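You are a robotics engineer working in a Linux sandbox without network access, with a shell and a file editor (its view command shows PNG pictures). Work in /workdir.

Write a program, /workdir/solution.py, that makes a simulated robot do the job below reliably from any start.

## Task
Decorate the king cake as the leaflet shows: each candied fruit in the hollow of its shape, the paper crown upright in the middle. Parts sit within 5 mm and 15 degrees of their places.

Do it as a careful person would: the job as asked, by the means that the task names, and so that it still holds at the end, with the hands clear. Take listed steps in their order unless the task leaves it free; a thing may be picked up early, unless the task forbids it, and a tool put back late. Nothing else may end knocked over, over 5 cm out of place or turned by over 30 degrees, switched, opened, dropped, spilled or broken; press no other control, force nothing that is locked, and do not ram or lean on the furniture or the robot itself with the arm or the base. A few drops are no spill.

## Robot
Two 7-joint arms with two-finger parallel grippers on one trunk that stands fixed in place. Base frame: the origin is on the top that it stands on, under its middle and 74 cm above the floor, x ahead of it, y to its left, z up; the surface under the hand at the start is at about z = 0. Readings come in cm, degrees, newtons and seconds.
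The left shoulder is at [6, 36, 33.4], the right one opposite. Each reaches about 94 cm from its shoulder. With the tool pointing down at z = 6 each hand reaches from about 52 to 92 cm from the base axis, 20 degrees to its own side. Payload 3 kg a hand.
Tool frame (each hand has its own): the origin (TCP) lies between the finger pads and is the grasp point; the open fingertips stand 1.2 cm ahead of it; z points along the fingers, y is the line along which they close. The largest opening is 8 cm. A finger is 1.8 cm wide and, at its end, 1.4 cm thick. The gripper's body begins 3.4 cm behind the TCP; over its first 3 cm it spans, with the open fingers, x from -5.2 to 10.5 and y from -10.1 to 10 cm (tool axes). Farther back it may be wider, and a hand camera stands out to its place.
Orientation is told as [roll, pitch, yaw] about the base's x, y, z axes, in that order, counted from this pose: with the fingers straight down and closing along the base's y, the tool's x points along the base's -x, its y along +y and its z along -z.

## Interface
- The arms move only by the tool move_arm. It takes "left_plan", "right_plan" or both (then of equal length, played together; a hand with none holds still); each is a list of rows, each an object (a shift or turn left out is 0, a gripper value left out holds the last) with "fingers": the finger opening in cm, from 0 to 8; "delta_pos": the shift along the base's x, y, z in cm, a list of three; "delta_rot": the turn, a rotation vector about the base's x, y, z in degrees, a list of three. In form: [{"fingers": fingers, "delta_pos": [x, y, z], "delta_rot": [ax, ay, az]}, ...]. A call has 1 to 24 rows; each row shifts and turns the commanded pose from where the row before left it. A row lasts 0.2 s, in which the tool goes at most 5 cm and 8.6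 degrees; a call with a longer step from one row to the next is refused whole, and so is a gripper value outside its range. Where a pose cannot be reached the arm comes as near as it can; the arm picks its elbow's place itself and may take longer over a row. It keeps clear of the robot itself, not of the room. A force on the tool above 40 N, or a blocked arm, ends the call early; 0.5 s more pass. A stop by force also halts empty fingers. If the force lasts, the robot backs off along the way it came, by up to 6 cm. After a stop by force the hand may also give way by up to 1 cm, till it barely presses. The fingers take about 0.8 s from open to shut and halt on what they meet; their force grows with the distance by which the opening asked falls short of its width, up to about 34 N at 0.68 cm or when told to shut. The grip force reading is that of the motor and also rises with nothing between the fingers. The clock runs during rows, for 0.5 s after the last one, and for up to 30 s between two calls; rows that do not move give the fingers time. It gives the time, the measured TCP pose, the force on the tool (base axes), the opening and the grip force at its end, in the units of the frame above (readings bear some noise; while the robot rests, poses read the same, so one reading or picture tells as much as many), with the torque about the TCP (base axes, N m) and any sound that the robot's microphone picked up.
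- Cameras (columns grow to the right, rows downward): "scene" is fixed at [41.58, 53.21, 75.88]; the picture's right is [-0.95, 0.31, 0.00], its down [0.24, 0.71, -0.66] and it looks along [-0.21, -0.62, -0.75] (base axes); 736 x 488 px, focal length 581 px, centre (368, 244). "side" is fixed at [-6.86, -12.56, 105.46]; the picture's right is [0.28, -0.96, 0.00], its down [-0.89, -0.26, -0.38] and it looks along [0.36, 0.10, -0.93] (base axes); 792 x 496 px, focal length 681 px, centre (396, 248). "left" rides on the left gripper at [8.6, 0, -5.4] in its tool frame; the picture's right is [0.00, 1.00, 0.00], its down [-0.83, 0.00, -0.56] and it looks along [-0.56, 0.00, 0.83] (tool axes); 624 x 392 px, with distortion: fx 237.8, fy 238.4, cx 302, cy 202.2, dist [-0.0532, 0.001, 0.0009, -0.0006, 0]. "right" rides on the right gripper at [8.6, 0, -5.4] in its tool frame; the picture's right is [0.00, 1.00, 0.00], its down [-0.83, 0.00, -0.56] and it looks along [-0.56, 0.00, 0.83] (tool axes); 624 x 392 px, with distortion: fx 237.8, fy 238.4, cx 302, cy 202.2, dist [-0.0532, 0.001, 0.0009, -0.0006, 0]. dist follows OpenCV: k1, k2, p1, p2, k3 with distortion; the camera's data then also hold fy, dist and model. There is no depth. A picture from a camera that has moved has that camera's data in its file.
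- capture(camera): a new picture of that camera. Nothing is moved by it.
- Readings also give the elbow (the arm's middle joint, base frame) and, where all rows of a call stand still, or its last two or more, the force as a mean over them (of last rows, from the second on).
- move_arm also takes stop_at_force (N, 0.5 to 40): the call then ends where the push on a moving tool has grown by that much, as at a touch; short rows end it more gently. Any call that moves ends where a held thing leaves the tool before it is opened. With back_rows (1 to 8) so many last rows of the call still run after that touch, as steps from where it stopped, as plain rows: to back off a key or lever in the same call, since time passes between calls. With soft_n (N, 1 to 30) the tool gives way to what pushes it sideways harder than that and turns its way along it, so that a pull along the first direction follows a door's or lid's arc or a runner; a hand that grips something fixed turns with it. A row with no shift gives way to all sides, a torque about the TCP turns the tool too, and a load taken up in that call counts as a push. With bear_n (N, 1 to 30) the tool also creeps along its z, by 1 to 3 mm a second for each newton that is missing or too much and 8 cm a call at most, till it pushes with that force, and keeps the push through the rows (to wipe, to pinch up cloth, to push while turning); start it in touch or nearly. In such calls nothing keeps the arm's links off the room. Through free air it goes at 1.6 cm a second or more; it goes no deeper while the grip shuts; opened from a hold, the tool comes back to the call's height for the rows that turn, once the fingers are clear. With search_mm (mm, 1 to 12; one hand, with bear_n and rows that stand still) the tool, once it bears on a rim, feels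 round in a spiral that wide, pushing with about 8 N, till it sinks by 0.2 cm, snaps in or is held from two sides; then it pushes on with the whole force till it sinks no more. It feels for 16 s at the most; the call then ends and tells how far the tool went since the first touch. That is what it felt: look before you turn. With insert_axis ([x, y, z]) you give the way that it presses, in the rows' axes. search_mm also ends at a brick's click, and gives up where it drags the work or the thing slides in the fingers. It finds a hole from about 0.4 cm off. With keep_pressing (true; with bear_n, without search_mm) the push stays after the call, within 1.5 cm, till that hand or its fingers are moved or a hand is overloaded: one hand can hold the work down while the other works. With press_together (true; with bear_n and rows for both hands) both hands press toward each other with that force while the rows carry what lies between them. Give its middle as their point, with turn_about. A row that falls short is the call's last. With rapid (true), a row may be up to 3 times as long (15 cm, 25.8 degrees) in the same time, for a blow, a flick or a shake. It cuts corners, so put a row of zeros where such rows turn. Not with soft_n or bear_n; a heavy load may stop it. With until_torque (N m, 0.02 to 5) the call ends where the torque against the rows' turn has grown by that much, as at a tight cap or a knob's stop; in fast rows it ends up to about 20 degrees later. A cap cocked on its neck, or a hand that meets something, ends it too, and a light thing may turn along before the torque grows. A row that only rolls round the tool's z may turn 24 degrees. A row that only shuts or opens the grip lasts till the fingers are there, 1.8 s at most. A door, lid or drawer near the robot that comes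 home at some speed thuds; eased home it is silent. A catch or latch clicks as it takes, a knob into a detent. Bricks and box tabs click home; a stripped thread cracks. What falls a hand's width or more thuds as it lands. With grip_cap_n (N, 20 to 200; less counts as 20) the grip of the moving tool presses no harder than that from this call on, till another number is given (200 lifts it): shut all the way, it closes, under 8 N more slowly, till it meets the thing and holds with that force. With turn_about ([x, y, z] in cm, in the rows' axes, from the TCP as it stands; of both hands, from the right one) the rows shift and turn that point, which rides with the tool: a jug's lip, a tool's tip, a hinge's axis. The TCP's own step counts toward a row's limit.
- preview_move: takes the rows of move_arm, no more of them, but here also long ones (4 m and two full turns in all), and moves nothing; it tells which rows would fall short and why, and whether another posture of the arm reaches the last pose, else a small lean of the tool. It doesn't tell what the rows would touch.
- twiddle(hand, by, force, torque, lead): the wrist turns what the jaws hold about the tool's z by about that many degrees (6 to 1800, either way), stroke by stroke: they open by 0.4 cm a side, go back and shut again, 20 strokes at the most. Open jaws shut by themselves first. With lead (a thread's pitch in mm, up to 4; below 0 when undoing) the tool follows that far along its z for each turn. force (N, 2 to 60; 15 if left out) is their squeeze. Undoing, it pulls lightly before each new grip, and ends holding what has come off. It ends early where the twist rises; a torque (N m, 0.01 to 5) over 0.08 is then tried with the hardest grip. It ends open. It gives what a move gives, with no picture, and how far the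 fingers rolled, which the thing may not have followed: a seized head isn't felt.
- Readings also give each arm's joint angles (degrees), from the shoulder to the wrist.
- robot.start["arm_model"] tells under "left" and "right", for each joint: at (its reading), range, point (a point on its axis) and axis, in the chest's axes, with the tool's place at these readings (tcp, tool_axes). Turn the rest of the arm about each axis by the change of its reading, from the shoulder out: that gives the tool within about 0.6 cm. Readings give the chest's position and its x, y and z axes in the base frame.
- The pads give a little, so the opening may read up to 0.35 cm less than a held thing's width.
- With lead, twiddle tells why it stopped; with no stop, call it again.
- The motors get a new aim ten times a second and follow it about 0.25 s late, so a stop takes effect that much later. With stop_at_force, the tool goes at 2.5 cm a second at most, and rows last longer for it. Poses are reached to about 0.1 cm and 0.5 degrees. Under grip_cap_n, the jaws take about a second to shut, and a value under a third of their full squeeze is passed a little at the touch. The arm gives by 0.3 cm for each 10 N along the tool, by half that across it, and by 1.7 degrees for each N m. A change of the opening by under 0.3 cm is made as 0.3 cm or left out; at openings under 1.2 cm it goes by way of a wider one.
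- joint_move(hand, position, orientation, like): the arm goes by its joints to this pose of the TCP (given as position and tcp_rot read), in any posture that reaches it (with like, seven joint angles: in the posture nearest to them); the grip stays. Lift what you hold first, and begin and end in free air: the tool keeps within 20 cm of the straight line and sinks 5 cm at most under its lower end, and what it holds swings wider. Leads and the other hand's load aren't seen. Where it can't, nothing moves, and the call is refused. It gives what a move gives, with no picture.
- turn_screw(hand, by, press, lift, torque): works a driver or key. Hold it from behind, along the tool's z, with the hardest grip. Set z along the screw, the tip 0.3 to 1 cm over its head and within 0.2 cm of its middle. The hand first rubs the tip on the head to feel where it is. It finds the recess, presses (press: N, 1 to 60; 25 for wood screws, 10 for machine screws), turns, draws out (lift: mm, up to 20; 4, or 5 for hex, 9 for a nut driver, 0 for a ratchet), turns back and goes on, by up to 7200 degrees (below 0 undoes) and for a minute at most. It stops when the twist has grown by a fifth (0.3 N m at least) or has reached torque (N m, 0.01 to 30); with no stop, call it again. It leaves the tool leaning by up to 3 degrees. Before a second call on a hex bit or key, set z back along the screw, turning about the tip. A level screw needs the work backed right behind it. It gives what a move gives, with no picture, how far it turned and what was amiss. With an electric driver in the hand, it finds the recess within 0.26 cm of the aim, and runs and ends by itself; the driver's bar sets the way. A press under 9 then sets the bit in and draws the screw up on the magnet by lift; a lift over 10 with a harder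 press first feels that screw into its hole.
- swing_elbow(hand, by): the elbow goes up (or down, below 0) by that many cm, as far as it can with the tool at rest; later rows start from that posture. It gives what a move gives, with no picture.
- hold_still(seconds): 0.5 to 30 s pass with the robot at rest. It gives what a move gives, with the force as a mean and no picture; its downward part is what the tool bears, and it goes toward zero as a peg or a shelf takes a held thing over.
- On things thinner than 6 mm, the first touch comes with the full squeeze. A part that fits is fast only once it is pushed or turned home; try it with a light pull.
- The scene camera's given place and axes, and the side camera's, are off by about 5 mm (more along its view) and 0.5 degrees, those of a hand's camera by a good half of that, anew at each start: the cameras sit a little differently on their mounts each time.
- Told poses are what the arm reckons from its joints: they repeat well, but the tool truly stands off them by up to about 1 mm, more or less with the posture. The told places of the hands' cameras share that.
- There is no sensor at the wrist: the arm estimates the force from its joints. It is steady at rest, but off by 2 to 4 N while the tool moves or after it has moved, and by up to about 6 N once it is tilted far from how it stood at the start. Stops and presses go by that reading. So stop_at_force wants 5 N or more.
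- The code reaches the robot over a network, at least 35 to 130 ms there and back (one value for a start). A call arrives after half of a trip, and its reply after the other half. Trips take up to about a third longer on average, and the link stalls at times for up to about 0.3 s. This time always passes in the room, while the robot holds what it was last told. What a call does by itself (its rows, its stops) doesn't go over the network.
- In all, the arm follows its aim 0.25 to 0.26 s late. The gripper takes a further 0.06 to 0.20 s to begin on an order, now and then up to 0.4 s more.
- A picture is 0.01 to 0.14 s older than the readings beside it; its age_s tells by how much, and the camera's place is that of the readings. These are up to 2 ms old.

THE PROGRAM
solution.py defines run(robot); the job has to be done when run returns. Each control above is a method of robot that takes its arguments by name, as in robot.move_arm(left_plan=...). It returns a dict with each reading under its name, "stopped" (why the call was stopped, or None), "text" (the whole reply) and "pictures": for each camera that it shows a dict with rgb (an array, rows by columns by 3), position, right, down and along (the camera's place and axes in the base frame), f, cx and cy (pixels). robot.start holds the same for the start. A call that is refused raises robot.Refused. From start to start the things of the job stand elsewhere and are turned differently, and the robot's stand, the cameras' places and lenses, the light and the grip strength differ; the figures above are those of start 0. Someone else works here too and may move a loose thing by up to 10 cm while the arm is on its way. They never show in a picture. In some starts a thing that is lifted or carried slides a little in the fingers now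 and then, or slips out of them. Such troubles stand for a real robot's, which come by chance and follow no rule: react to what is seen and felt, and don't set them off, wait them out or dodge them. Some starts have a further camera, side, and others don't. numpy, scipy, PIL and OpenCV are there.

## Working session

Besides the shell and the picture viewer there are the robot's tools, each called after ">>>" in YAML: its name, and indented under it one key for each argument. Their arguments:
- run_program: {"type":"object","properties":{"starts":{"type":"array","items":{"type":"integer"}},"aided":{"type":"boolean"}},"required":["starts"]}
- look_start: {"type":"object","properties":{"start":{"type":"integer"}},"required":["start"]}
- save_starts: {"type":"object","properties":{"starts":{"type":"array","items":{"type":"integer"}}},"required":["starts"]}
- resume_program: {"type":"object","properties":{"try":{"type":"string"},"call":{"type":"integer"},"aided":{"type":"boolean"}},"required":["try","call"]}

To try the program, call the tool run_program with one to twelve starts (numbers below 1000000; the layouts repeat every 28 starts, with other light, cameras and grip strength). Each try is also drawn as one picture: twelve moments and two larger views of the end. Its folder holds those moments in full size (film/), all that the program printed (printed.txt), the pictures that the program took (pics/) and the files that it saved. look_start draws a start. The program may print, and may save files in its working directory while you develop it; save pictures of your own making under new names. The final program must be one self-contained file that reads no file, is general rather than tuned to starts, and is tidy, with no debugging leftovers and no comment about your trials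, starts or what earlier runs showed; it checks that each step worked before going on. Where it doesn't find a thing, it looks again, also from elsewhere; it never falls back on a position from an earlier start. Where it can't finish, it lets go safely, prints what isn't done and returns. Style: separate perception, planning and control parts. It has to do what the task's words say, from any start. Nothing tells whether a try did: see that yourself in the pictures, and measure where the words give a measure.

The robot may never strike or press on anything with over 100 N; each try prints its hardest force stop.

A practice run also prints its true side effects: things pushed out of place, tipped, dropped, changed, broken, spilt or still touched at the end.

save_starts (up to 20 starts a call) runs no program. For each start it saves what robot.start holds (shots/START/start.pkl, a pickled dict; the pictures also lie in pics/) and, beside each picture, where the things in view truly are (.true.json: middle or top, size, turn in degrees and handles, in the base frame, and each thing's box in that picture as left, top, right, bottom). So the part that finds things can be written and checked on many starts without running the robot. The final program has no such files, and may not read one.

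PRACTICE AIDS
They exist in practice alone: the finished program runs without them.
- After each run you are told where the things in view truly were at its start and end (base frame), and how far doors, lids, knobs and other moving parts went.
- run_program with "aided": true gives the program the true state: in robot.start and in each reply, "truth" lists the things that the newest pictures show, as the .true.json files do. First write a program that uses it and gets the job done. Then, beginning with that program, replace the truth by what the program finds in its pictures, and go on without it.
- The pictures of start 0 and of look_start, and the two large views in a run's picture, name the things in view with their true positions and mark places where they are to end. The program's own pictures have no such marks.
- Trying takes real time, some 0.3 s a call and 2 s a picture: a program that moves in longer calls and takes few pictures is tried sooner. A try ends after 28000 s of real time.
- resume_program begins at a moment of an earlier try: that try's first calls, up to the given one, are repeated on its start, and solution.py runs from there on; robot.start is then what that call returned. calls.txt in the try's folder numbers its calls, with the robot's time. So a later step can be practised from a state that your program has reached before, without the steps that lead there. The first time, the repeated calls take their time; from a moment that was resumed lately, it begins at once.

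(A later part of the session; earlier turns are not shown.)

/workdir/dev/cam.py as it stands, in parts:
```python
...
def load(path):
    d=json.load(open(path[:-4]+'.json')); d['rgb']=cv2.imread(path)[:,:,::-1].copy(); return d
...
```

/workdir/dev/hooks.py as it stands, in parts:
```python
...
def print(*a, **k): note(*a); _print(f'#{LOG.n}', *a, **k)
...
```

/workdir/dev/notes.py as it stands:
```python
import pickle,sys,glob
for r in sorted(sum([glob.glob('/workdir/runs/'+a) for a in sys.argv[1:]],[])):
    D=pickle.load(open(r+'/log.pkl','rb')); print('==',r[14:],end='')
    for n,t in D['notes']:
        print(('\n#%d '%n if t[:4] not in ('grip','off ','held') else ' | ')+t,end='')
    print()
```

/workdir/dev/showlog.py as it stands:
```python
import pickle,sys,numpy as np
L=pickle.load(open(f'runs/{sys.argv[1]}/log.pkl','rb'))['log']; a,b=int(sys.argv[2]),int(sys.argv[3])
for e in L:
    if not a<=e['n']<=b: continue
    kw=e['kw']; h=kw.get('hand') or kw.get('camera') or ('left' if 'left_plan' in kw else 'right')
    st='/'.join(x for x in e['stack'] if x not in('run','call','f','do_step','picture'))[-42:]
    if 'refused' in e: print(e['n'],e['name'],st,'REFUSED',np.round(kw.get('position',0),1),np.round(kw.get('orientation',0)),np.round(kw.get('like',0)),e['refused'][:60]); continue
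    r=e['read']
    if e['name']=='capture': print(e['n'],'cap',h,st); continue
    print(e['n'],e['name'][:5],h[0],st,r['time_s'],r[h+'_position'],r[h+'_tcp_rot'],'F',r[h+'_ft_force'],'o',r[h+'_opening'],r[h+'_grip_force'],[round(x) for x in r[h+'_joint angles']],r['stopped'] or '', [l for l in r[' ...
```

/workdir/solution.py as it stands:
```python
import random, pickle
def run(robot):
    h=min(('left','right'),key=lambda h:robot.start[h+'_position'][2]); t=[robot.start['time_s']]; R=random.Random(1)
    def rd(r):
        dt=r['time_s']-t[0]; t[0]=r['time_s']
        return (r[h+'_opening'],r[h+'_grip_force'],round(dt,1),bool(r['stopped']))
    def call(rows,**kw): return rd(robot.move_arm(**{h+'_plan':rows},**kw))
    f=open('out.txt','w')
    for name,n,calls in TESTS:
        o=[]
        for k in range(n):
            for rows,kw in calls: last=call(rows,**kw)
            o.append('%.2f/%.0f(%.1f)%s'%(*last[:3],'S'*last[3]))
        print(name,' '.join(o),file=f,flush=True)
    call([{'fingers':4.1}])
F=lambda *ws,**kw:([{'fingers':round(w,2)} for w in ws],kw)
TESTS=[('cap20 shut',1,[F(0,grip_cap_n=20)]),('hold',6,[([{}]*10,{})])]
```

```bash
cd /workdir && cat runs/054_start233/out.txt; python3 dev/showlog.py 049_start233 154 175 | cut -c1-260; python3 dev/notes.py 049_start233; grep -l . runs/*/out.txt; cat runs/05[0-3]*/out.txt | cut -c1-400
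```

```text
cap20 shut 2.44/15(1.7)
hold 2.26/17(2.6) 2.26/18(2.7) 2.26/18(2.6) 2.26/18(2.6) 2.26/18(2.7) 2.26/17(2.6)
154 move_ r _seats/carry_out/pick_up/move/arrive/drive 220.6 [35.73, -62.02, 2.07] [0.1, -0.1, -14.9] F [0.0, 0.5, 1.3] o 4.12 0.0 [-41, 20, 0, 154, 1, 6, -27]  
155 cap right decorate/fill_seats/carry_out/pick_up/look
156 move_ r /carry_out/pick_up/grip_gently/set_fingers 222.2 [35.72, -62.01, 2.08] [0.1, -0.1, -14.9] F [0.0, 0.5, 1.3] o 2.0 4.3 [-41, 20, 0, 154, 1, 6, -27] stopped in row 1 (right hand): the held thing left the tool; the commanded pose is now the measured o
157 move_ r _seats/carry_out/pick_up/move/arrive/drive 223.9 [35.68, -62.03, 10.66] [0.1, -0.1, -14.9] F [0.9, -0.4, -0.2] o 2.32 0.3 [-40, 3, -1, 157, 0, 20, -27]  
158 cap right decorate/fill_seats/carry_out/pick_up/look
159 hold_ r ts/carry_out/pick_up/check_load/is_holding 225.4 [35.7, -62.04, 10.62] [0.1, -0.1, -14.9] F [1.0, -0.4, -0.1] o 2.32 0.1 [-40, 3, -1, 157, 0, 20, -27]  
160 move_ r /fill_seats/recover/rise/move/arrive/drive 226.2 [35.7, -62.01, 12.65] [0.1, -0.1, -14.9] F [1.4, -0.6, 0.8] o 2.32 0.0 [-40, -1, -1, 157, 0, 24, -26]  
161 joint r t/look_from/travel/swing/joint_move/arrive 228.1 [38.69, -63.78, 17.61] [-0.3, 23.5, -30.2] F [-0.7, -0.3, 0.9] o 2.32 0.0 [-38, 6, -1, 133, -4, 64, -6]  
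162 cap right s/search/look_round/look_at/look_from/look
163 joint r t/look_from/travel/swing/joint_move/arrive 229.7 [43.07, -65.18, 17.56] [-0.2, 23.5, -30.1] F [-1.7, -0.6, 1.4] o 2.32 0.1 [-37, 13, 0, 124, -3, 67, -5]  
164 cap right s/search/look_round/look_at/look_from/look
165 move_ r e/fill_seats/carry_out/pick_up/set_fingers 234.7 [43.04, -65.19, 17.59] [-0.2, 23.4, -30.1] F [-1.7, -0.6, 1.5] o 4.12 0.0 [-37, 13, 0, 124, -3, 66, -5]  
166 joint r out/pick_up/travel/swing/joint_move/arrive 240.0 [30.33, -63.45, 10.58] [0.0, -10.2, 150.1] F [-0.8, 1.1, 2.1] o 4.12 0.1 [-51, 2, 3, 156, -6, 32, -193]  
167 cap right te/fill_seats/carry_out/pick_up/sight/look
168 move_ r _seats/carry_out/pick_up/move/arrive/drive 242.1 [30.4, -63.49, 5.0] [0.0, -10.2, 150.1] F [-0.6, -0.6, 0.9] o 4.12 0.1 [-50, 13, 2, 154, -9, 23, -190]  
169 cap right te/fill_seats/carry_out/pick_up/sight/look
170 move_ r _seats/carry_out/pick_up/move/arrive/drive 244.2 [30.46, -63.55, 2.1] [0.0, -10.2, 150.1] F [-0.3, 0.3, 2.8] o 4.12 0.0 [-48, 18, -1, 153, -9, 18, -190]  
171 cap right decorate/fill_seats/carry_out/pick_up/look
172 move_ r /carry_out/pick_up/grip_gently/set_fingers 245.9 [30.47, -63.55, 2.09] [0.0, -10.2, 150.1] F [-0.3, 0.4, 3.2] o 1.88 24.0 [-48, 18, -1, 153, -9, 18, -190] stopped in row 1 (right hand): the held thing left the tool; the commanded pose is now the me
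173 move_ r _seats/carry_out/pick_up/move/arrive/drive 247.7 [30.42, -63.52, 10.59] [0.0, -10.2, 150.1] F [0.0, 1.4, 1.1] o 2.32 0.0 [-49, 2, 1, 156, -6, 32, -193]  
174 cap right decorate/fill_seats/carry_out/pick_up/look
175 hold_ r ts/carry_out/pick_up/check_load/is_holding 249.2 [30.42, -63.53, 10.58] [0.0, -10.2, 150.1] F [-0.1, 1.4, 1.1] o 2.32 0.0 [-49, 2, 1, 156, -6, 32, -193]  
== 049_start233
#35 cake [ 33.73 -38.04] 0.3 dishes 2 leaflet 1 edges [ 39.27 -59.96  52.04] parts 13 ['left', 'right']
#35 orange r-10 c3 [ 32.18 -69.95] | grip 1.83 14.0N
#55 examined orange True 0.09 0.14 | off [ 0.08 -0.02  0.  ] 8
#55 orange r+30 c7 [28.38 -7.79] | grip 1.83 11.6N | off [0.06 0.1  0.  ] 0
#73 orange l+0 c2 [ 38.74 -15.89] | grip 1.83 12.9N | off [-0.06  0.07  0.  ] 3
#93 pumpki r+0 c1 [ 37.79 -68.22] | grip 1.42 12.4N | off [0.   0.06 0.  ] 0
#112 pumpki r+30 c7 [ 24.51 -65.15] | grip 1.42 12.5N | off [0. 0. 0.] 2
#130 pumpki r+42 c8 [ 33.28 -15.08] | grip 1.42 15.2N | off [-0.1   0.07  0.  ] 2
#148 fig r+0 c2 [ 35.85 -61.99] | grip 2.0 4.3N | held None
#159 Trying again: the fig has slipped out of the fingers.
#164 fig r-10 c3 [ 30.3  -63.45] | grip 1.88 24.0N | held None
#175 Trying again: the fig has slipped out of the fingers.
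#178 fig r+30 c7 [ 27.08 -14.22] | grip 2.46 12.1N | held None | held None | held None | off [-0.01  0.03  0.  ] 0
#196 fig r+0 c1 [ 35.73 -62.25] | grip 2.44 11.5N
#216 examined fig True 0.35 0.0 | off [ 0.22 -0.28  0.  ] 0
#216 fig r-10 c3 [ 30.27 -63.5 ] | grip 2.17 1.7N | off [ 0.03 -0.22  0.  ] 0
#236 cherry r+30 c6 [ 26.59 -71.52] | grip 1.86 14.2N | off [0. 0. 0.] 0
#253 cherry r+0 c1 [34.02 -8.74] | grip 1.8 8.0N | off [-0.03  0.03  0.  ] 0
#271 cherry l+10 c2 [39.44 -9.35] | grip 1.83 13.0N | off [-0.04  0.14  0.  ] 0
#296 examined fig True 0.37 0.0
#309 examined fig False 0.37 0.0
#309 nudged fig
#309 paper  r+20 c10 [ 14.96 -84.82] | grip 4.87 21.7N | held None
#321 Trying again: the paper crown has slipped out of the fingers.
#323 paper  r+20 c10 [ 14.91 -84.62] | grip 5.31 1.3N | off [-0.12  0.04  0.  ] 0
#375 Not done: 1 x fig.
#375 pics 139 cpu 57 sim 543.7
runs/024_start59/out.txt
runs/025_start59/out.txt
runs/026_start59/out.txt
runs/027_start59/out.txt
runs/028_start59/out.txt
runs/033_start87/out.txt
runs/041_start213/out.txt
runs/042_start213/out.txt
runs/043_start213/out.txt
runs/045_start213/out.txt
runs/050_start233/out.txt
runs/052_start233/out.txt
runs/053_start233/out.txt
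runs/054_start233/out.txt
near 2.95 2.44/7(1.7) 2.41/10(1.8) 2.41/10(1.3) 2.41/10(1.8) 2.41/10(1.8) 2.41/9(1.7) 2.41/8(1.7) 2.41/10(1.3) 2.41/8(1.8) 2.41/10(1.6)
cap near  2.41/9(1.3) 2.41/9(1.2) 2.41/10(1.2) 2.41/9(1.2) 2.41/9(1.3) 2.41/10(1.2) 2.41/10(1.5) 2.41/10(1.9) 2.41/8(1.7) 2.41/10(1.5)
cap far   2.41/9(2.0) 2.41/8(1.8) 2.41/9(1.6) 2.41/9(1.8) 2.41/9(1.8) 2.41/9(1.7) 2.41/10(2.1) 2.41/9(1.9) 2.41/9(1.5) 2.41/10(2.1)
far       2.41/10(1.5) 2.38/16(1.0) 2.44/8(1.1) 2.41/9(1.7) 2.41/9(1.7) 2.41/10(1.2) 2.38/11(1.3) 2.41/9(1.8) 2.41/10(1.1) 2.41/10(1.6)
near 2.95 2.41/9(1.7) 2.41/9(1.0) 2.41/9(1.7) 2.41/9(1.3) 2.41/8(1.8) 2.41/9(1.0) 2.41/10(1.2) 2.41/9(1.8) 2.41/10(2.0) 2.41/9(1.3)
plain 1.42 .......... F 1 0 0 0 0 0 0 0 0 0 | o 1.45 | dt 11 10 12 11 10 10 11 10 11 11
plain 1.39 .H.H.H.H.H F 4 39 4 38 4 38 3 38 4 39 | o 1.36 1.45 | dt 10 13 10 13 10 14 10 10 10 11
plain 1.36 H......... F 42 4 4 4 5 4 4 4 4 4 | o 1.36 1.42 1.45 | dt 18 12 11 11 10 12 10 11 11 10
plain 1.33 b.....b... F 4 5 5 5 8 5 8 5 8 5 | o 1.42 | dt 11 18 17 17 18 11 11 10 18 11
plain 1.30 ....b.b..b F 9 9 9 9 8 9 9 9 9 9 | o 1.42 | dt 18 18 17 17 11 16 10 17 20 11
plain 1.26 .......... F 8 9 9 8 7 9 8 9 9 8 | o 1.42 | dt 11 11 10 10 11 12 12 10 11 10
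rows  1.39 1.26 .......... F 12 11 11 11 12 11 11 12 12 12 | o 1.42 | dt 19 12 16 12 15 12 12 15 14 12
rows  1.36 1.23 .......... F 11 12 11 11 16 11 11 11 12 11 | o 1.39 1.42 | dt 12 15 15 14 17 15 14 14 13 14
rows  1.33 1.44 .......... F 6 4 4 12 5 12 5 5 4 11 | o 1.42 | dt 12 12 13 15 12 12 13 12 12 15
rows  1.30 1.42 .......... F 12 5 4 4 4 12 12 12 12 5 | o 1.42 | dt 15 13 12 12 13 15 15 14 15 13
rows  1.24 1.38 HHHHH.HHH. F 39 40 39 40 39 7 38 40 39 7 | o 1.36 1.42 | dt 12 14 14 14 15 13 18 14 15 13
move  1.39 1.26 .......... F 11 11 11 11 11 11 11 11 12 11 | o 1.42 | dt 13 14 12 14 15 12 12 13 19 12
move  1.36 1.23 .......... F 12 16 11 11 12 11 15 12 12 12 | o 1.39 1.42 | dt 19 16 12 12 14 14 12 14 14 15
move  1.33 1.44 .......... F 5 4 12 5 4 12 5 4 12 5 | o 1.42 | dt 12 12 14 12 13 16 12 13 15 12
move  1.30 1.42 .......... F 12 12 12 12 12 12 5 12 5 12 | o 1.42 | dt 14 15 14 14 15 14 13 15 12 14
move  1.24 1.38 HHHHHHHHH. F 39 39 40 40 40 39 40 39 39 8 | o 1.36 1.42 | dt 18 15 15 14 15 14 14 14 15 12
calls 1.24 1.38 HHHHHHHHHH F 40 40 41 41 40 39 40 40 39 39 | o 1.36 | dt 9 14 13 13 13 13 13 14 13 13
calls 1.24 1.44 .......... F 13 12 13 13 12 12 12 12 12 12 | o 1.42 | dt 9 9 8 8 9 9 9 8 8 8
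calls 1.24 1.33 .......... F 5 5 5 5 5 5 6 5 5 5 | o 1.42 | dt 14 14 13 14 14 14 13 13 14 13
twiddle 4 .. F 0 0 | o 2.29 | dt 50 55
twiddle 4 .. F 0 0 | o 2.29 | dt 49 55
twiddle 8 .. F 0 0 | o 2.29 | dt 52 54
twiddle 8 .. F 0 0 | o 2.29 | dt 50 55
0]]
fingers rolled: -6.0
strokes: 1
0]]
fingers rolled: 6.0
strokes: 1
calls 1.24 1.34 .... F 5 5 5 5 | o 1.42 | dt 13 15 14 14
calls 1.24 1.35 ...H F 5 5 5 42 | o 1.36 1.42 | dt 14 13 13 15
calls 1.24 1.36 HHHH F 39 40 39 40 | o 1.36 | dt 14 14 13 14
calls 1.24 1.37 HHHH F 40 40 39 39 | o 1.36 | dt 14 13 13 14
calls 1.24 1.38 HHHH F 41 40 40 39 | o 1.36 | dt 13 13 14 14
calls 1.24 1.39 .... F 12 12 12 12 | o 1.42 | dt 8 9 9 8
calls 1.24 1.40 .... F 13 12 12 2 | o 1.42 1.45 | dt 8 8 8 13
calls 1.24 1.41 .... F 12 12 12 12 | o 1.42 | dt 9 8 9 8
calls 1.24 1.42 .... F 12 12 12 12 | o 1.42 | dt 10 9 9 9
calls 1.24 1.43 .... F 12 12 12 12 | o 1.42 | dt 8 8 8 8
calls 1.24 1.44 .... F 12 12 12 12 | o 1.42 | dt 9 9 8 8
calls 1.24 1.45 .... F 12 12 12 12 | o 1.42 | dt 8 8 8 8
calls 1.24 1.46 .... F 12 12 12 12 | o 1.42 | dt 9 8 9 8
calls 1.24 1.50 .... F 12 12 12 13 | o 1.42 | dt 8 9 8 8
calls 1.24 1.55 .... F 12 12 13 12 | o 1.42 | dt 9 8 8 8
calls 1.24 1.60 .... F 0 0 0 0 | o 1.71 | dt 8 13 14 13
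plain 1.34 ...... F 5 3 4 4 4 4 | o 1.42 | dt 10 11 11 10 11 10
plain 1.35 ...... F 4 4 4 4 4 4 | o 1.42 | dt 10 11 10 10 12 10
plain 1.36 ...... F 4 4 4 4 4 4 | o 1.42 | dt 10 11 10 11 10 10
plain 1.37 ...... F 5 4 4 4 4 4 | o 1.42 | dt 11 11 11 10 10 11
plain 1.38 ...... F 4 4 4 4 5 4 | o 1.42 | dt 10 10 11 11 10 11
plain 1.39 H.H.H. F 38 4 39 4 39 4 | o 1.36 1.45 | dt 10 10 14 11 11 10
plain 1.40 .H..H. F 1 39 4 0 38 3 | o 1.36 1.45 | dt 10 13 11 56 10 10
plain 1.41 ...... F 0 0 0 0 0 0 | o 1.45 | dt 56 11 11 11 10 10
plain 1.42 ...... F 0 0 0 0 0 0 | o 1.45 | dt 11 10 10 10 10 11
cap calls 1.24 1.38 HHHH F 40 39 39 39 | o 1.36 | dt 14 14 8 8
cap shut HHHH F 20 20 20 20 | o 1.39 | dt 17 16 15 15
cap 1.39 H..H.. F 39 4 0 39 3 0 | o 1.36 1.45 1.54 | dt 14 14 13 13 12 14
cap 1.24 .... F 12 12 12 12 | o 1.42 | dt 13 14 13 12
nocap shut HH F 42 42 | o 1.36 | dt 13 11
plain 1.20 ... F 12 12 16 | o 1.39 1.42 | dt 10 10 11
plain 1.15 ... F 16 16 16 | o 1.39 | dt 11 12 13
plain 1.10 HHH F 21 20 21 | o 1.39 | dt 11 10 12
plain 1.00 HHH F 24 24 25 | o 1.39 | dt 12 11 13
plain 0.90 HHH F 32 32 32 | o 1.36 | dt 12 12 13
```

```bash
cd /workdir && cat > dev/gfresh.py <<'E'
"""usage: gfresh.py RUN FROM TO 'FIGCALLS' 'CHERRYCALLS' -> writes solution.py that replays the moves and tests fresh grips"""
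import pickle,sys,numpy as np
D=pickle.load(open(f'runs/{sys.argv[1]}/log.pkl','rb')); L=D['log']; a,b=int(sys.argv[2]),int(sys.argv[3])
steps=[]; seen=[]
for e in L:
    if not a<e['n']<=b or 'refused' in e or e['name'] in('capture','hold_still'): continue
    kw=e['kw']
    if 'grip_gently' in e['stack']:
        h='left' if 'left_plan' in kw else 'right'; ask=kw[h+'_plan'][-1]['fingers']; p=np.array(e['read'][h+'_position'])
        if all(np.linalg.norm(p-q)>1.5 for q in seen):
            seen.append(p); steps.append(('test',dict(h=h,kind='fig' if ask>2 else 'cherry')))
    elif 'set_fingers' in e['stack'] and 'pick_up' not in e['stack']: continue
    else: steps.append((e['name'],kw))
open('solution.py','w').write(f'''
import time, random
F=lambda *ws,**kw:([{{}} if w is None else {{'fingers':round(w,2)}} for w in ws],kw)
def M(*ws,**kw):
    rows=F(*ws)[0]
    return ([dict(r,delta_pos=[0,0,0.02*(-1)**i]) for i,r in enumerate(rows+[{{}}]*(len(rows)%2))],kw)
CALLS=dict(fig={sys.argv[4]},cherry={sys.argv[5]})
STEPS={steps!r}
def run(robot):
    f=open('out.txt','w'); r=robot.start; time.sleep(random.SystemRandom().uniform(0,0.3))
    for name,kw in STEPS:
        if name!='test':
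            try: r=getattr(robot,name)(**kw)
            except robot.Refused as e: print('refused',file=f); return
            continue
        h=kw['h']; W=r[h+'_opening']; o=[]
        for rows,k in CALLS[kw['kind']]+[([{{}}]*8,{{}})]:
            t=r['time_s']; r=robot.move_arm(**{{h+'_plan':rows}},**k)
            o.append('%.2f/%.0f(%.1f)%s'%(r[h+'_opening'],r[h+'_grip_force'],r['time_s']-t,'S'*bool(r['stopped'])))
        print(kw['kind'],h[0],*o,end=' | ',file=f,flush=True)
        r=robot.move_arm(**{{h+'_plan':[{{'fingers':round(W,2)}}]}})
    print(file=f)
''')
print(len(steps),[s[1] for s in steps if s[0]=='test'])
E
python3 dev/gfresh.py 049_start233 155 282 '[F(2.30)]' '[F(1.68)]'; python3 - <<'E'
import pickle,glob,collections
T=collections.defaultdict(list)
for r in sorted(glob.glob('/workdir/runs/*')):
    try: D=pickle.load(open(r+'/log.pkl','rb')); L=D['log']
    except Exception: continue
    last=None; rows=[]; st=[]
    for e in L:
        if 'refused' in e or 'stack' not in e or 'read' not in e: continue
        if e['name']=='move_arm' and 'grip_gently' in e['stack'] and last:
            h='left' if 'left_plan' in e['kw'] else 'right'; a=e['kw'][h+'_plan'][-1].get('fingers'); R=e['read']
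            if a and a<last[h+'_opening']:
                if 2.1<a<2.6 and last[h+'_opening']<4.4: rows.append((a,R[h+'_opening'],R[h+'_grip_force'],round(R['time_s']-last['time_s'],1)))
        last=e['read']
    for x in rows: T[x[0]].append((x[1],x[2],x[3],r[14:]))
for a in (2.3,2.37):
    print(a,len(T[a]),collections.Counter(x[0] for x in sorted(T[a])).items()); print('  ',[x for x in sorted(T[a])[:9]])
E
```

```text
69 [{'h': 'right', 'kind': 'fig'}, {'h': 'right', 'kind': 'fig'}, {'h': 'right', 'kind': 'fig'}, {'h': 'right', 'kind': 'cherry'}, {'h': 'right', 'kind': 'cherry'}, {'h': 'left', 'kind': 'cherry'}]
2.3 68 dict_items([(1.88, 1), (2.0, 1), (2.32, 1), (2.41, 1), (2.43, 1), (2.44, 1), (2.45, 4), (2.46, 2), (2.47, 3), (2.48, 2), (2.49, 1), (2.5, 2), (2.51, 2), (2.53, 4), (2.54, 2), (2.55, 11), (2.56, 4), (2.57, 2), (2.58, 4), (2.59, 7), (2.6, 6), (2.61, 6)])
   [(1.88, 24.0, 1.7, '049_start233'), (2.0, 4.3, 1.6, '049_start233'), (2.32, 0.1, 1.2, '049_start233'), (2.41, 8.1, 1.7, '048_start59'), (2.43, 6.8, 1.9, '046_start80'), (2.44, 11.5, 1.2, '049_start233'), (2.45, 10.6, 1.9, '047_start59'), (2.45, 11.2, 1.8, '046_start70'), (2.45, 11.9, 1.7, '047_start59')]
2.37 120 dict_items([(2.48, 2), (2.49, 2), (2.5, 1), (2.51, 2), (2.52, 5), (2.53, 1), (2.54, 9), (2.55, 14), (2.56, 10), (2.57, 8), (2.58, 20), (2.59, 11), (2.6, 10), (2.61, 9), (2.62, 4), (2.63, 3), (2.64, 9)])
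   [(2.48, 14.8, 1.2, '032_start70'), (2.48, 15.9, 1.1, '039_start213'), (2.49, 9.4, 1.9, '032_start87'), (2.49, 11.5, 1.2, '034_start80'), (2.5, 6.9, 1.8, '032_start71'), (2.51, 7.8, 1.7, '032_start71'), (2.51, 8.5, 1.7, '032_start68'), (2.52, 10.0, 2.1, '039_start213'), (2.52, 10.2, 1.8, '032_start87')]
```

>>> resume_program:
  try: "049_start233"
  call: 155

```text
start 233: the program ran to its end; ended at 375 s after 81 calls; force stops 0; side effects: none; picture: runs/055_start233/film.png
truly, at the start (base frame, cm): candied orange middle [28.4, -7.9, 1.2], turned 9.0 degrees; candied cherry middle [26.7, -71.6, 1.4], turned 3.0 degrees; candied pumpkin strip middle [33.3, -15.1, 1.1], turned 1.0 degrees; candied fig middle [35.8, -62.1, 1.8], turned -7.0 degrees; candied orange middle [32.2, -70.0, 1.2], turned 38.0 degrees; candied cherry middle [39.5, -9.3, 1.4], turned 12.0 degrees; candied pumpkin strip middle [24.5, -65.2, 1.1], turned 41.0 degrees; candied fig middle [27.1, -14.2, 1.8], turned -23.0 degrees; candied orange middle [38.7, -16.0, 1.2], turned -23.0 degrees; candied cherry middle [34.0, -8.8, 1.4], turned -9.0 degrees; candied pumpkin strip middle [37.8, -68.3, 1.1], turned -5.0 degrees; candied fig middle [30.3, -63.5, 1.8], turned 34.0 degrees; paper crown middle [14.9, -84.7, 2.0], turned 12.0 degrees; cinnamon shaker middle [34.7, 15.5, 4.1], turned -90.0 degrees; fruit dish middle [31.0, -66.8, 0.6], turned -73.0 degrees; fruit dish middle [33.5, -11.9, 0.6], turned -98.0 degrees
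truly, at the end (base frame, cm): candied orange middle [25.5, -38.0, 5.6], turned -1.0 degrees; candied cherry middle [26.7, -71.5, 1.4], turned 3.0 degrees; candied pumpkin strip middle [29.6, -45.1, 5.6], turned 60.0 degrees; candied fig middle [35.8, -62.1, 1.8], turned -7.0 degrees; candied orange middle [37.9, -45.2, 5.6], turned 113.0 degrees; candied cherry middle [39.5, -9.3, 1.4], turned 12.0 degrees; candied pumpkin strip middle [29.6, -30.9, 5.6], turned 121.0 degrees; candied fig middle [27.1, -14.2, 1.8], turned -23.0 degrees; candied orange middle [37.8, -30.9, 5.6], turned 59.0 degrees; candied cherry middle [34.0, -8.8, 1.4], turned -9.0 degrees; candied pumpkin strip middle [41.9, -38.0, 5.6], turned 1.0 degrees; candied fig middle [30.3, -63.5, 1.8], turned 34.0 degrees; paper crown middle [14.9, -84.7, 2.0], turned 12.0 degrees; fruit dish middle [33.5, -11.9, 0.6], turned -98.0 degrees; cinnamon shaker middle [34.7, 15.5, 4.1], turned -90.0 degrees; king cake middle [33.7, -38.0, 2.8], turned -90.0 degrees
```

```bash
cd /workdir && cat $(ls -d runs/* | tail -1)/out.txt
```

```text
fig r 2.44/14(1.4) 2.44/14(2.2) | fig r 2.44/8(1.8) 2.44/8(2.3) | fig r 2.46/12(1.8) 2.46/12(2.2) | cherry r 1.86/11(1.8) 1.86/10(2.2) | cherry r 1.74/15(1.1) 1.80/7(2.2) | cherry l 1.83/9(1.7) 1.83/9(2.3) | 
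```

```bash
cd /workdir && python3 - <<'E'
import pickle
L=pickle.load(open('runs/052_start233/log2.pkl','rb'))
for k in ('plain 1.36','plain 1.33','plain 1.30','plain 1.26'):
    print(k,' '.join('%.0f>%.0f(%.1f)'%(a[1],b[1],a[2]) for a,b in L[k]))
E
cat > solution.py <<'E'
def run(robot):
    h='right'; f=open('out.txt','w')
    r=robot.preview_move(right_plan=[{}]); print('preview',[k for k in r if 'left' not in k],file=f)
    r=robot.capture(camera='right'); print('capture',[k for k in r if 'left' not in k],file=f)
    def rd(r,t): return '%.2f:%.2f/%.0f'%(r['time_s']-t,r[h+'_opening'],r[h+'_grip_force'])
    for w in (2.7,2.7,2.7,3.2,3.2,3.2,3.7,3.7,3.7):
        t=robot.move_arm(right_plan=[{'fingers':w}])['time_s']
        o=[rd(robot.move_arm(right_plan=[{'fingers':1.15,'delta_pos':[0,0,0.01]}]),t)]
        for k in range(2): o.append(rd(robot.hold_still(seconds=0.5),t))
        print(w,*o,file=f)
    robot.move_arm(right_plan=[{'fingers':2.7}])
E
```

```text
plain 1.36 42>42(1.8) 3>4(1.2) 4>4(1.1) 4>4(1.1) 4>5(1.0) 5>4(1.2) 4>4(1.0) 5>4(1.1) 5>4(1.1) 4>4(1.0)
plain 1.33 16>4(1.1) 6>5(1.8) 5>5(1.7) 5>5(1.7) 8>8(1.8) 5>5(1.1) 16>8(1.1) 5>5(1.0) 9>8(1.8) 4>5(1.1)
plain 1.30 9>9(1.8) 9>9(1.8) 8>9(1.7) 9>9(1.7) 16>8(1.1) 8>9(1.6) 16>9(1.0) 8>9(1.7) 8>9(2.0) 16>9(1.1)
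plain 1.26 8>8(1.1) 8>9(1.1) 8>9(1.0) 8>8(1.0) 8>7(1.1) 9>9(1.2) 9>8(1.2) 9>9(1.0) 8>9(1.1) 8>8(1.0)
```

>>> resume_program:
  try: "049_start233"
  call: 101

```text
start 233: the program ran to its end; ended at 201 s after 39 calls; force stops 0; side effects: none; picture: runs/056_start233/film.png
truly, at the start (base frame, cm): candied orange middle [28.4, -7.9, 1.2], turned 9.0 degrees; candied cherry middle [26.7, -71.6, 1.4], turned 3.0 degrees; candied pumpkin strip middle [33.3, -15.1, 1.1], turned 1.0 degrees; candied fig middle [35.8, -62.1, 1.8], turned -7.0 degrees; candied orange middle [32.2, -70.0, 1.2], turned 38.0 degrees; candied cherry middle [39.5, -9.3, 1.4], turned 12.0 degrees; candied pumpkin strip middle [24.5, -65.2, 1.1], turned 41.0 degrees; candied fig middle [27.1, -14.2, 1.8], turned -23.0 degrees; candied orange middle [38.7, -16.0, 1.2], turned -23.0 degrees; candied cherry middle [34.0, -8.8, 1.4], turned -9.0 degrees; candied pumpkin strip middle [37.8, -68.3, 1.1], turned -5.0 degrees; candied fig middle [30.3, -63.5, 1.8], turned 34.0 degrees; paper crown middle [14.9, -84.7, 2.0], turned 12.0 degrees; cinnamon shaker middle [34.7, 15.5, 4.1], turned -90.0 degrees; fruit dish middle [31.0, -66.8, 0.6], turned -73.0 degrees; fruit dish middle [33.5, -11.9, 0.6], turned -98.0 degrees
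truly, at the end (base frame, cm): candied orange middle [25.5, -38.0, 5.6], turned -1.0 degrees; candied cherry middle [26.7, -71.6, 1.4], turned 3.0 degrees; candied pumpkin strip middle [33.3, -15.1, 1.1], turned 1.0 degrees; candied fig middle [35.8, -62.1, 1.8], turned -7.0 degrees; candied orange middle [37.9, -45.2, 5.6], turned 113.0 degrees; candied cherry middle [39.5, -9.3, 1.4], turned 12.0 degrees; candied pumpkin strip middle [24.5, -65.2, 1.1], turned 41.0 degrees; candied fig middle [27.1, -14.2, 1.8], turned -23.0 degrees; candied orange middle [37.8, -30.9, 5.6], turned 59.0 degrees; candied cherry middle [34.0, -8.8, 1.4], turned -9.0 degrees; candied pumpkin strip middle [37.8, -68.3, 1.1], turned -5.0 degrees; candied fig middle [30.3, -63.5, 1.8], turned 34.0 degrees; paper crown middle [14.9, -84.7, 2.0], turned 12.0 degrees; fruit dish middle [31.0, -66.8, 0.6], turned -73.0 degrees; king cake middle [33.7, -38.0, 2.8], turned -90.0 degrees; leaflet middle [57.1, 39.0, 13.3], turned -90.0 degrees
```

```bash
cd /workdir && cat $(ls -d runs/* | tail -1)/out.txt
```

```text
preview ['stopped', 'text', 'every row is in reach', 'pictures']
capture ['stopped', 'text', 'taken', 'pictures']
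2.7 1.00:1.39/17 2.10:1.39/16 3.30:1.39/16
2.7 1.30:1.39/16 2.40:1.39/16 3.60:1.39/16
2.7 1.00:1.39/16 2.20:1.39/16 3.30:1.39/15
3.2 1.20:1.39/16 2.40:1.39/16 3.50:1.39/16
3.2 1.30:1.39/17 2.40:1.39/16 3.60:1.39/16
3.2 1.10:1.39/16 2.20:1.39/16 3.40:1.39/16
3.7 1.20:1.39/16 2.40:1.39/16 3.50:1.39/16
3.7 1.00:1.39/16 2.20:1.39/16 3.30:1.39/16
3.7 1.20:1.39/16 2.40:1.39/16 3.50:1.39/16
```

```bash
cd /workdir && python3 dev/gfresh.py 049_start233 155 282 '[F(2.23),F(4.1),F(2.23),F(4.1),F(2.23),F(4.1),F(2.23)]' '[F(1.61),F(3.4),F(1.61),F(3.4),F(1.61),F(3.4),F(1.61)]' >/dev/null; cat > dev/grips2.py <<'E'
import pickle,glob,collections,sys,numpy as np
for r in sorted(sum([glob.glob('/workdir/runs/'+a) for a in sys.argv[2:]],[])):
    try: D=pickle.load(open(r+'/log.pkl','rb')); L=D['log']
    except Exception: continue
    last=None; rows=collections.defaultdict(list)
    for e in L:
        if 'refused' in e or 'stack' not in e or 'read' not in e: continue
        if e['name']=='move_arm' and 'grip_gently' in e['stack'] and 'nudge' not in e['stack'] and last:
            h='left' if 'left_plan' in e['kw'] else 'right'; a=e['kw'][h+'_plan'][-1].get('fingers'); R=e['read']
            if a and a<last[h+'_opening'] and a<2.6:
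                k='strip' if a<1.3 else 'fig' if a>2 else 'cherry' if len(rows['fig']) else 'orange'
                rows[k].append((h[0],R[h+'_opening']-a,R[h+'_grip_force'],R['time_s']-last['time_s']))
        last=e['read']
    if rows['strip'] and np.median([x[2] for x in rows['strip']+rows['orange']])>float(sys.argv[1]):
        print(r[14:],*[k[0]+': '+' '.join('%s%.0f/%.0f%s'%(x[0],100*x[1],x[2],'*'*(x[3]>1.5)) for x in v) for k,v in rows.items() if v])
E
python3 dev/grips2.py 0 '04[6-9]*'
```

```text
046_start70 f: l18/15 l15/13* l15/11* o: l16/13* l19/12* l44/23* l-9/2 s: r18/12* r238/42 l18/13* l22/12 c: l21/12* l21/11 l21/11
046_start78 f: l30/8 l30/8 l29/8 o: l51/12* r-14/2 l56/14* r3/1 l23/6 r39/10 s: l21/5 l243/23 r21/4 c: l27/8 l27/7 l26/8
046_start80 f: r13/7* r16/9* l19/10* o: r44/26* r20/13* l20/12* s: l19/12 l241/42 r19/12 c: r12/13* r18/16 r21/16
046_start84 f: l31/8 r31/7 r31/8 o: r50/13* l50/13* r23/6* l5/1* l5/2 l-4/2 s: r22/5 r241/22 r22/5 c: r27/8 r27/7 r27/8
047_start59 f: l15/12* l17/10* r15/11* o: l19/13 l18/13* l38/23* r14/8* s: l19/14 r17/14 r17/14 c: l12/9* l12/9* l14/12*
047_start73 f: l26/10 l29/9 r29/11 o: r23/8* r55/19 l20/8 l23/8 s: r22/6 l19/7 c: r27/8 r24/8 l24/8
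047_start74 f: r30/10 r30/9 l30/9 o: r23/8 l23/7 l23/6 s: l21/5 c: l27/8 l27/7 l24/8 l24/8
048_start59 f: l17/14* l17/12* r11/8* o: r18/12* l16/14 l18/12 r18/11* s: r17/14 l17/14 l19/15 c: r12/9* l12/9* l17/11*
048_start78 f: r29/8 l29/8 l29/8 o: l25/6 l25/7 l24/6 s: l21/6 l21/4 l21/4 c: l27/8 l26/7 l28/8
048_start84 f: l31/8 r31/7 r31/8 o: r26/7 l26/8 l23/6 s: r22/5 l19/6 r22/5 c: r24/7 r30/8 r27/8
049_start227 f: l25/12* l25/11 r25/13 o: r19/9 l19/9 l14/4 r22/10 s: r18/10 l21/8 l21/10 c: l22/10 l22/10 l22/12*
049_start232 f: r23/13 l20/12* l25/13 o: r20/8 l18/10 l18/10 s: l19/11 l21/8 r21/9 c: l23/11* l23/10* l23/10*
049_start233 f: r-30/4* r-42/24* r16/12* r14/12 r2/0 r2/2 o: r17/14 r17/12 l17/13* s: r20/12 r20/12 r20/15 c: r18/14* r12/8* l15/13*
049_start234 f: l25/10* l25/9 l25/10 o: l23/7 l23/9 l23/8 s: l19/8 l22/6 r19/6 c: l24/8 l24/8 r24/9
049_start235 f: r23/13 r25/12* r23/13 o: r22/8 r20/8 l20/11 s: r19/13 r19/10 r19/8 c: r22/12 r22/11 l22/11
049_start236 f: r28/9 l30/10 l28/10 o: l23/7 l23/7 l23/7 s: l21/7 l21/6 r21/8 c: l28/9* l25/8 l25/7
049_start237 f: r18/9* r24/12* r20/11* o: r20/9 r20/12 l21/10* s: l20/10 r19/10 r20/10 c: r22/11* r22/11* l22/14*
049_start238 f: l26/10 l26/11 l26/11 o: l19/8 l21/10 l21/8 s: l20/9 l20/8 c: l25/9 l23/10 l23/10
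049_start239 f: r25/12 l25/11* l21/11 o: r20/9 l20/9 l20/9 s: l19/7 l22/8 r19/7 c: l22/11 l26/9 l26/8
049_start240 f: l27/11 l27/12* l24/11 o: l20/8 l20/8 l23/9 s: l21/7 l21/9 l21/10 c: l24/9 l24/11 l24/12*
049_start241 f: r23/14 l21/13* l25/12* o: r21/9 r21/10 l21/12* l21/8 s: l21/10 l21/8 r21/7 c: l23/10 r23/12 r23/10
049_start242 f: r29/10 r28/9* l28/9 o: r22/7 l24/7 l22/7 s: l20/7 r21/6 c: l24/10 l25/8* l23/9 l25/8
```

>>> resume_program:
  try: "049_start233"
  call: 155

```text
start 233: the program ran to its end; ended at 422 s after 117 calls; force stops 0; side effects: rei fig1 broken; rei cherry3 broken; picture: runs/057_start233/film.png
truly, at the start (base frame, cm): candied orange middle [28.4, -7.9, 1.2], turned 9.0 degrees; candied cherry middle [26.7, -71.6, 1.4], turned 3.0 degrees; candied pumpkin strip middle [33.3, -15.1, 1.1], turned 1.0 degrees; candied fig middle [35.8, -62.1, 1.8], turned -7.0 degrees; candied orange middle [32.2, -70.0, 1.2], turned 38.0 degrees; candied cherry middle [39.5, -9.3, 1.4], turned 12.0 degrees; candied pumpkin strip middle [24.5, -65.2, 1.1], turned 41.0 degrees; candied fig middle [27.1, -14.2, 1.8], turned -23.0 degrees; candied orange middle [38.7, -16.0, 1.2], turned -23.0 degrees; candied cherry middle [34.0, -8.8, 1.4], turned -9.0 degrees; candied pumpkin strip middle [37.8, -68.3, 1.1], turned -5.0 degrees; candied fig middle [30.3, -63.5, 1.8], turned 34.0 degrees; paper crown middle [14.9, -84.7, 2.0], turned 12.0 degrees; cinnamon shaker middle [34.7, 15.5, 4.1], turned -90.0 degrees; fruit dish middle [31.0, -66.8, 0.6], turned -73.0 degrees; fruit dish middle [33.5, -11.9, 0.6], turned -98.0 degrees
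truly, at the end (base frame, cm): candied orange middle [25.5, -38.0, 5.6], turned -1.0 degrees; candied cherry middle [26.7, -71.5, 1.4], turned 3.0 degrees; candied pumpkin strip middle [29.6, -45.1, 5.6], turned 60.0 degrees; candied fig middle [35.8, -62.1, 1.8], turned -7.0 degrees; candied orange middle [37.9, -45.2, 5.6], turned 113.0 degrees; candied cherry middle [39.5, -9.3, 1.4], turned 11.0 degrees; candied pumpkin strip middle [29.6, -30.9, 5.6], turned 121.0 degrees; candied fig middle [27.1, -14.2, 1.8], turned -23.0 degrees; candied orange middle [37.8, -30.9, 5.6], turned 59.0 degrees; candied cherry middle [34.0, -8.8, 1.4], turned -9.0 degrees; candied pumpkin strip middle [41.9, -38.0, 5.6], turned 1.0 degrees; candied fig middle [30.3, -63.5, 1.8], turned 34.0 degrees; paper crown middle [14.9, -84.7, 2.0], turned 12.0 degrees; fruit dish middle [33.5, -11.9, 0.6], turned -98.0 degrees; cinnamon shaker middle [34.7, 15.5, 4.1], turned -90.0 degrees; king cake middle [33.7, -38.0, 2.8], turned -90.0 degrees
```

```bash
cd /workdir && cat $(ls -d runs/* | tail -1)/out.txt | sed -E 's/ [34]\.[0-9]+\/[0-9]\([0-9.]+\)//g'
```

```text
fig r 2.32/9(2.0) 2.26/0(1.7)S 2.26/0(1.0) 2.26/0(1.2) 2.26/0(2.3) | fig r 2.38/11(2.0) 2.41/12(1.7) 2.41/11(1.5) 2.41/11(1.6) 2.41/12(2.2) | fig r 2.41/16(1.6) 2.41/10(1.8) 2.41/11(1.0) 2.41/12(1.0) 2.38/12(2.2) | cherry r 1.80/17(1.8) 1.80/14(1.7) 1.80/14(1.8) 1.80/14(1.8) 1.80/14(2.2) | cherry r 1.71/11(1.7) 1.71/16(1.0) 1.74/9(1.6) 1.71/16(1.0) 1.74/9(2.2) | cherry l 1.77/13(1.7) 1.80/13(1.1) 1.77/13(1.7) 1.80/11(1.2) 1.80/12(2.3) | 
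```

```bash
cd /workdir && python3 dev/gfresh.py 049_start233 155 282 '[F(2.40,2.59),F(4.1)]*4+[M(2.40,2.59),F(4.1)]*3+[M(2.40,2.59)]' '[F(1.72,1.91),F(3.4)]*4+[M(1.72,1.91),F(3.4)]*3+[M(1.72,1.91)]' >/dev/null
```

```text
(no output)
```

>>> resume_program:
  try: "049_start233"
  call: 155

```text
start 233: the program ran to its end; ended at 513 s after 165 calls; force stops 0; side effects: rei cherry1 broken; rei fig1 broken; rei cherry2 broken; rei fig2 broken; rei cherry3 broken; rei fig3 broken; picture: runs/058_start233/film.png
truly, at the start (base frame, cm): candied orange middle [28.4, -7.9, 1.2], turned 9.0 degrees; candied cherry middle [26.7, -71.6, 1.4], turned 3.0 degrees; candied pumpkin strip middle [33.3, -15.1, 1.1], turned 1.0 degrees; candied fig middle [35.8, -62.1, 1.8], turned -7.0 degrees; candied orange middle [32.2, -70.0, 1.2], turned 38.0 degrees; candied cherry middle [39.5, -9.3, 1.4], turned 12.0 degrees; candied pumpkin strip middle [24.5, -65.2, 1.1], turned 41.0 degrees; candied fig middle [27.1, -14.2, 1.8], turned -23.0 degrees; candied orange middle [38.7, -16.0, 1.2], turned -23.0 degrees; candied cherry middle [34.0, -8.8, 1.4], turned -9.0 degrees; candied pumpkin strip middle [37.8, -68.3, 1.1], turned -5.0 degrees; candied fig middle [30.3, -63.5, 1.8], turned 34.0 degrees; paper crown middle [14.9, -84.7, 2.0], turned 12.0 degrees; cinnamon shaker middle [34.7, 15.5, 4.1], turned -90.0 degrees; fruit dish middle [31.0, -66.8, 0.6], turned -73.0 degrees; fruit dish middle [33.5, -11.9, 0.6], turned -98.0 degrees
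truly, at the end (base frame, cm): candied orange middle [25.5, -38.0, 5.6], turned -1.0 degrees; candied cherry middle [26.7, -71.5, 1.4], turned 3.0 degrees; candied pumpkin strip middle [29.6, -45.1, 5.6], turned 60.0 degrees; candied fig middle [35.8, -62.1, 1.8], turned -7.0 degrees; candied orange middle [37.9, -45.2, 5.6], turned 113.0 degrees; candied cherry middle [39.5, -9.3, 1.4], turned 11.0 degrees; candied pumpkin strip middle [29.6, -30.9, 5.6], turned 121.0 degrees; candied fig middle [27.1, -14.2, 1.8], turned -23.0 degrees; candied orange middle [37.8, -30.9, 5.6], turned 59.0 degrees; candied cherry middle [33.9, -8.8, 1.4], turned -9.0 degrees; candied pumpkin strip middle [41.9, -38.0, 5.6], turned 1.0 degrees; candied fig middle [30.2, -63.5, 1.8], turned 34.0 degrees; paper crown middle [14.9, -84.7, 2.0], turned 12.0 degrees; fruit dish middle [33.5, -11.9, 0.6], turned -98.0 degrees; cinnamon shaker middle [34.7, 15.5, 4.1], turned -90.0 degrees; king cake middle [33.7, -38.0, 2.8], turned -90.0 degrees
```

```bash
cd /workdir && cat > dev/out.sh <<'E'
cat $(ls -d /workdir/runs/* | tail -1)/out.txt | sed -E 's/ [34]\.[0-9]+\/[0-9]\([0-9.]+\)//g; s/ \| /\n/g'
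E
bash dev/out.sh
```

```text
fig r 2.64/3(2.2) 2.64/0(1.7) 2.44/0(1.3) 2.44/0(1.3) 2.44/0(1.5) 2.44/0(1.4) 2.44/0(1.2) 2.44/0(1.4) 2.44/0(2.3)
fig r 2.35/28(2.0) 2.67/0(1.9) 2.70/0(1.8) 2.70/0(1.8) 2.70/0(1.8) 2.41/0(1.2) 2.41/0(1.2) 2.41/0(1.3) 2.41/0(2.2)
fig r 2.67/4(2.2) 2.49/13(1.2) 2.64/3(1.9) 2.49/11(1.4) 2.41/32(2.1) 2.70/0(1.8) 2.41/1(5.9) 2.41/0(1.7) 2.41/0(2.2)
cherry r 1.94/0(1.8) 1.97/0(1.9) 1.97/0(1.9) 1.74/3(1.2) 1.97/0(1.9) 1.80/1(1.3) 1.74/3(1.2) 1.77/2(1.2) 1.77/1(2.3)
cherry r 1.94/0(2.0) 1.74/0(1.5) 1.74/0(1.4) 1.74/0(1.4) 1.74/0(1.2) 1.74/0(1.2) 1.74/0(1.3) 1.74/0(1.3) 1.74/0(2.2)
cherry l 1.86/12(2.0) 1.86/12(1.5) 1.80/37(2.1) 1.74/0(5.8) 1.74/0(5.8) 1.77/0(5.8) 1.77/0(5.8) 1.77/0(5.9) 1.77/0(2.2)
```

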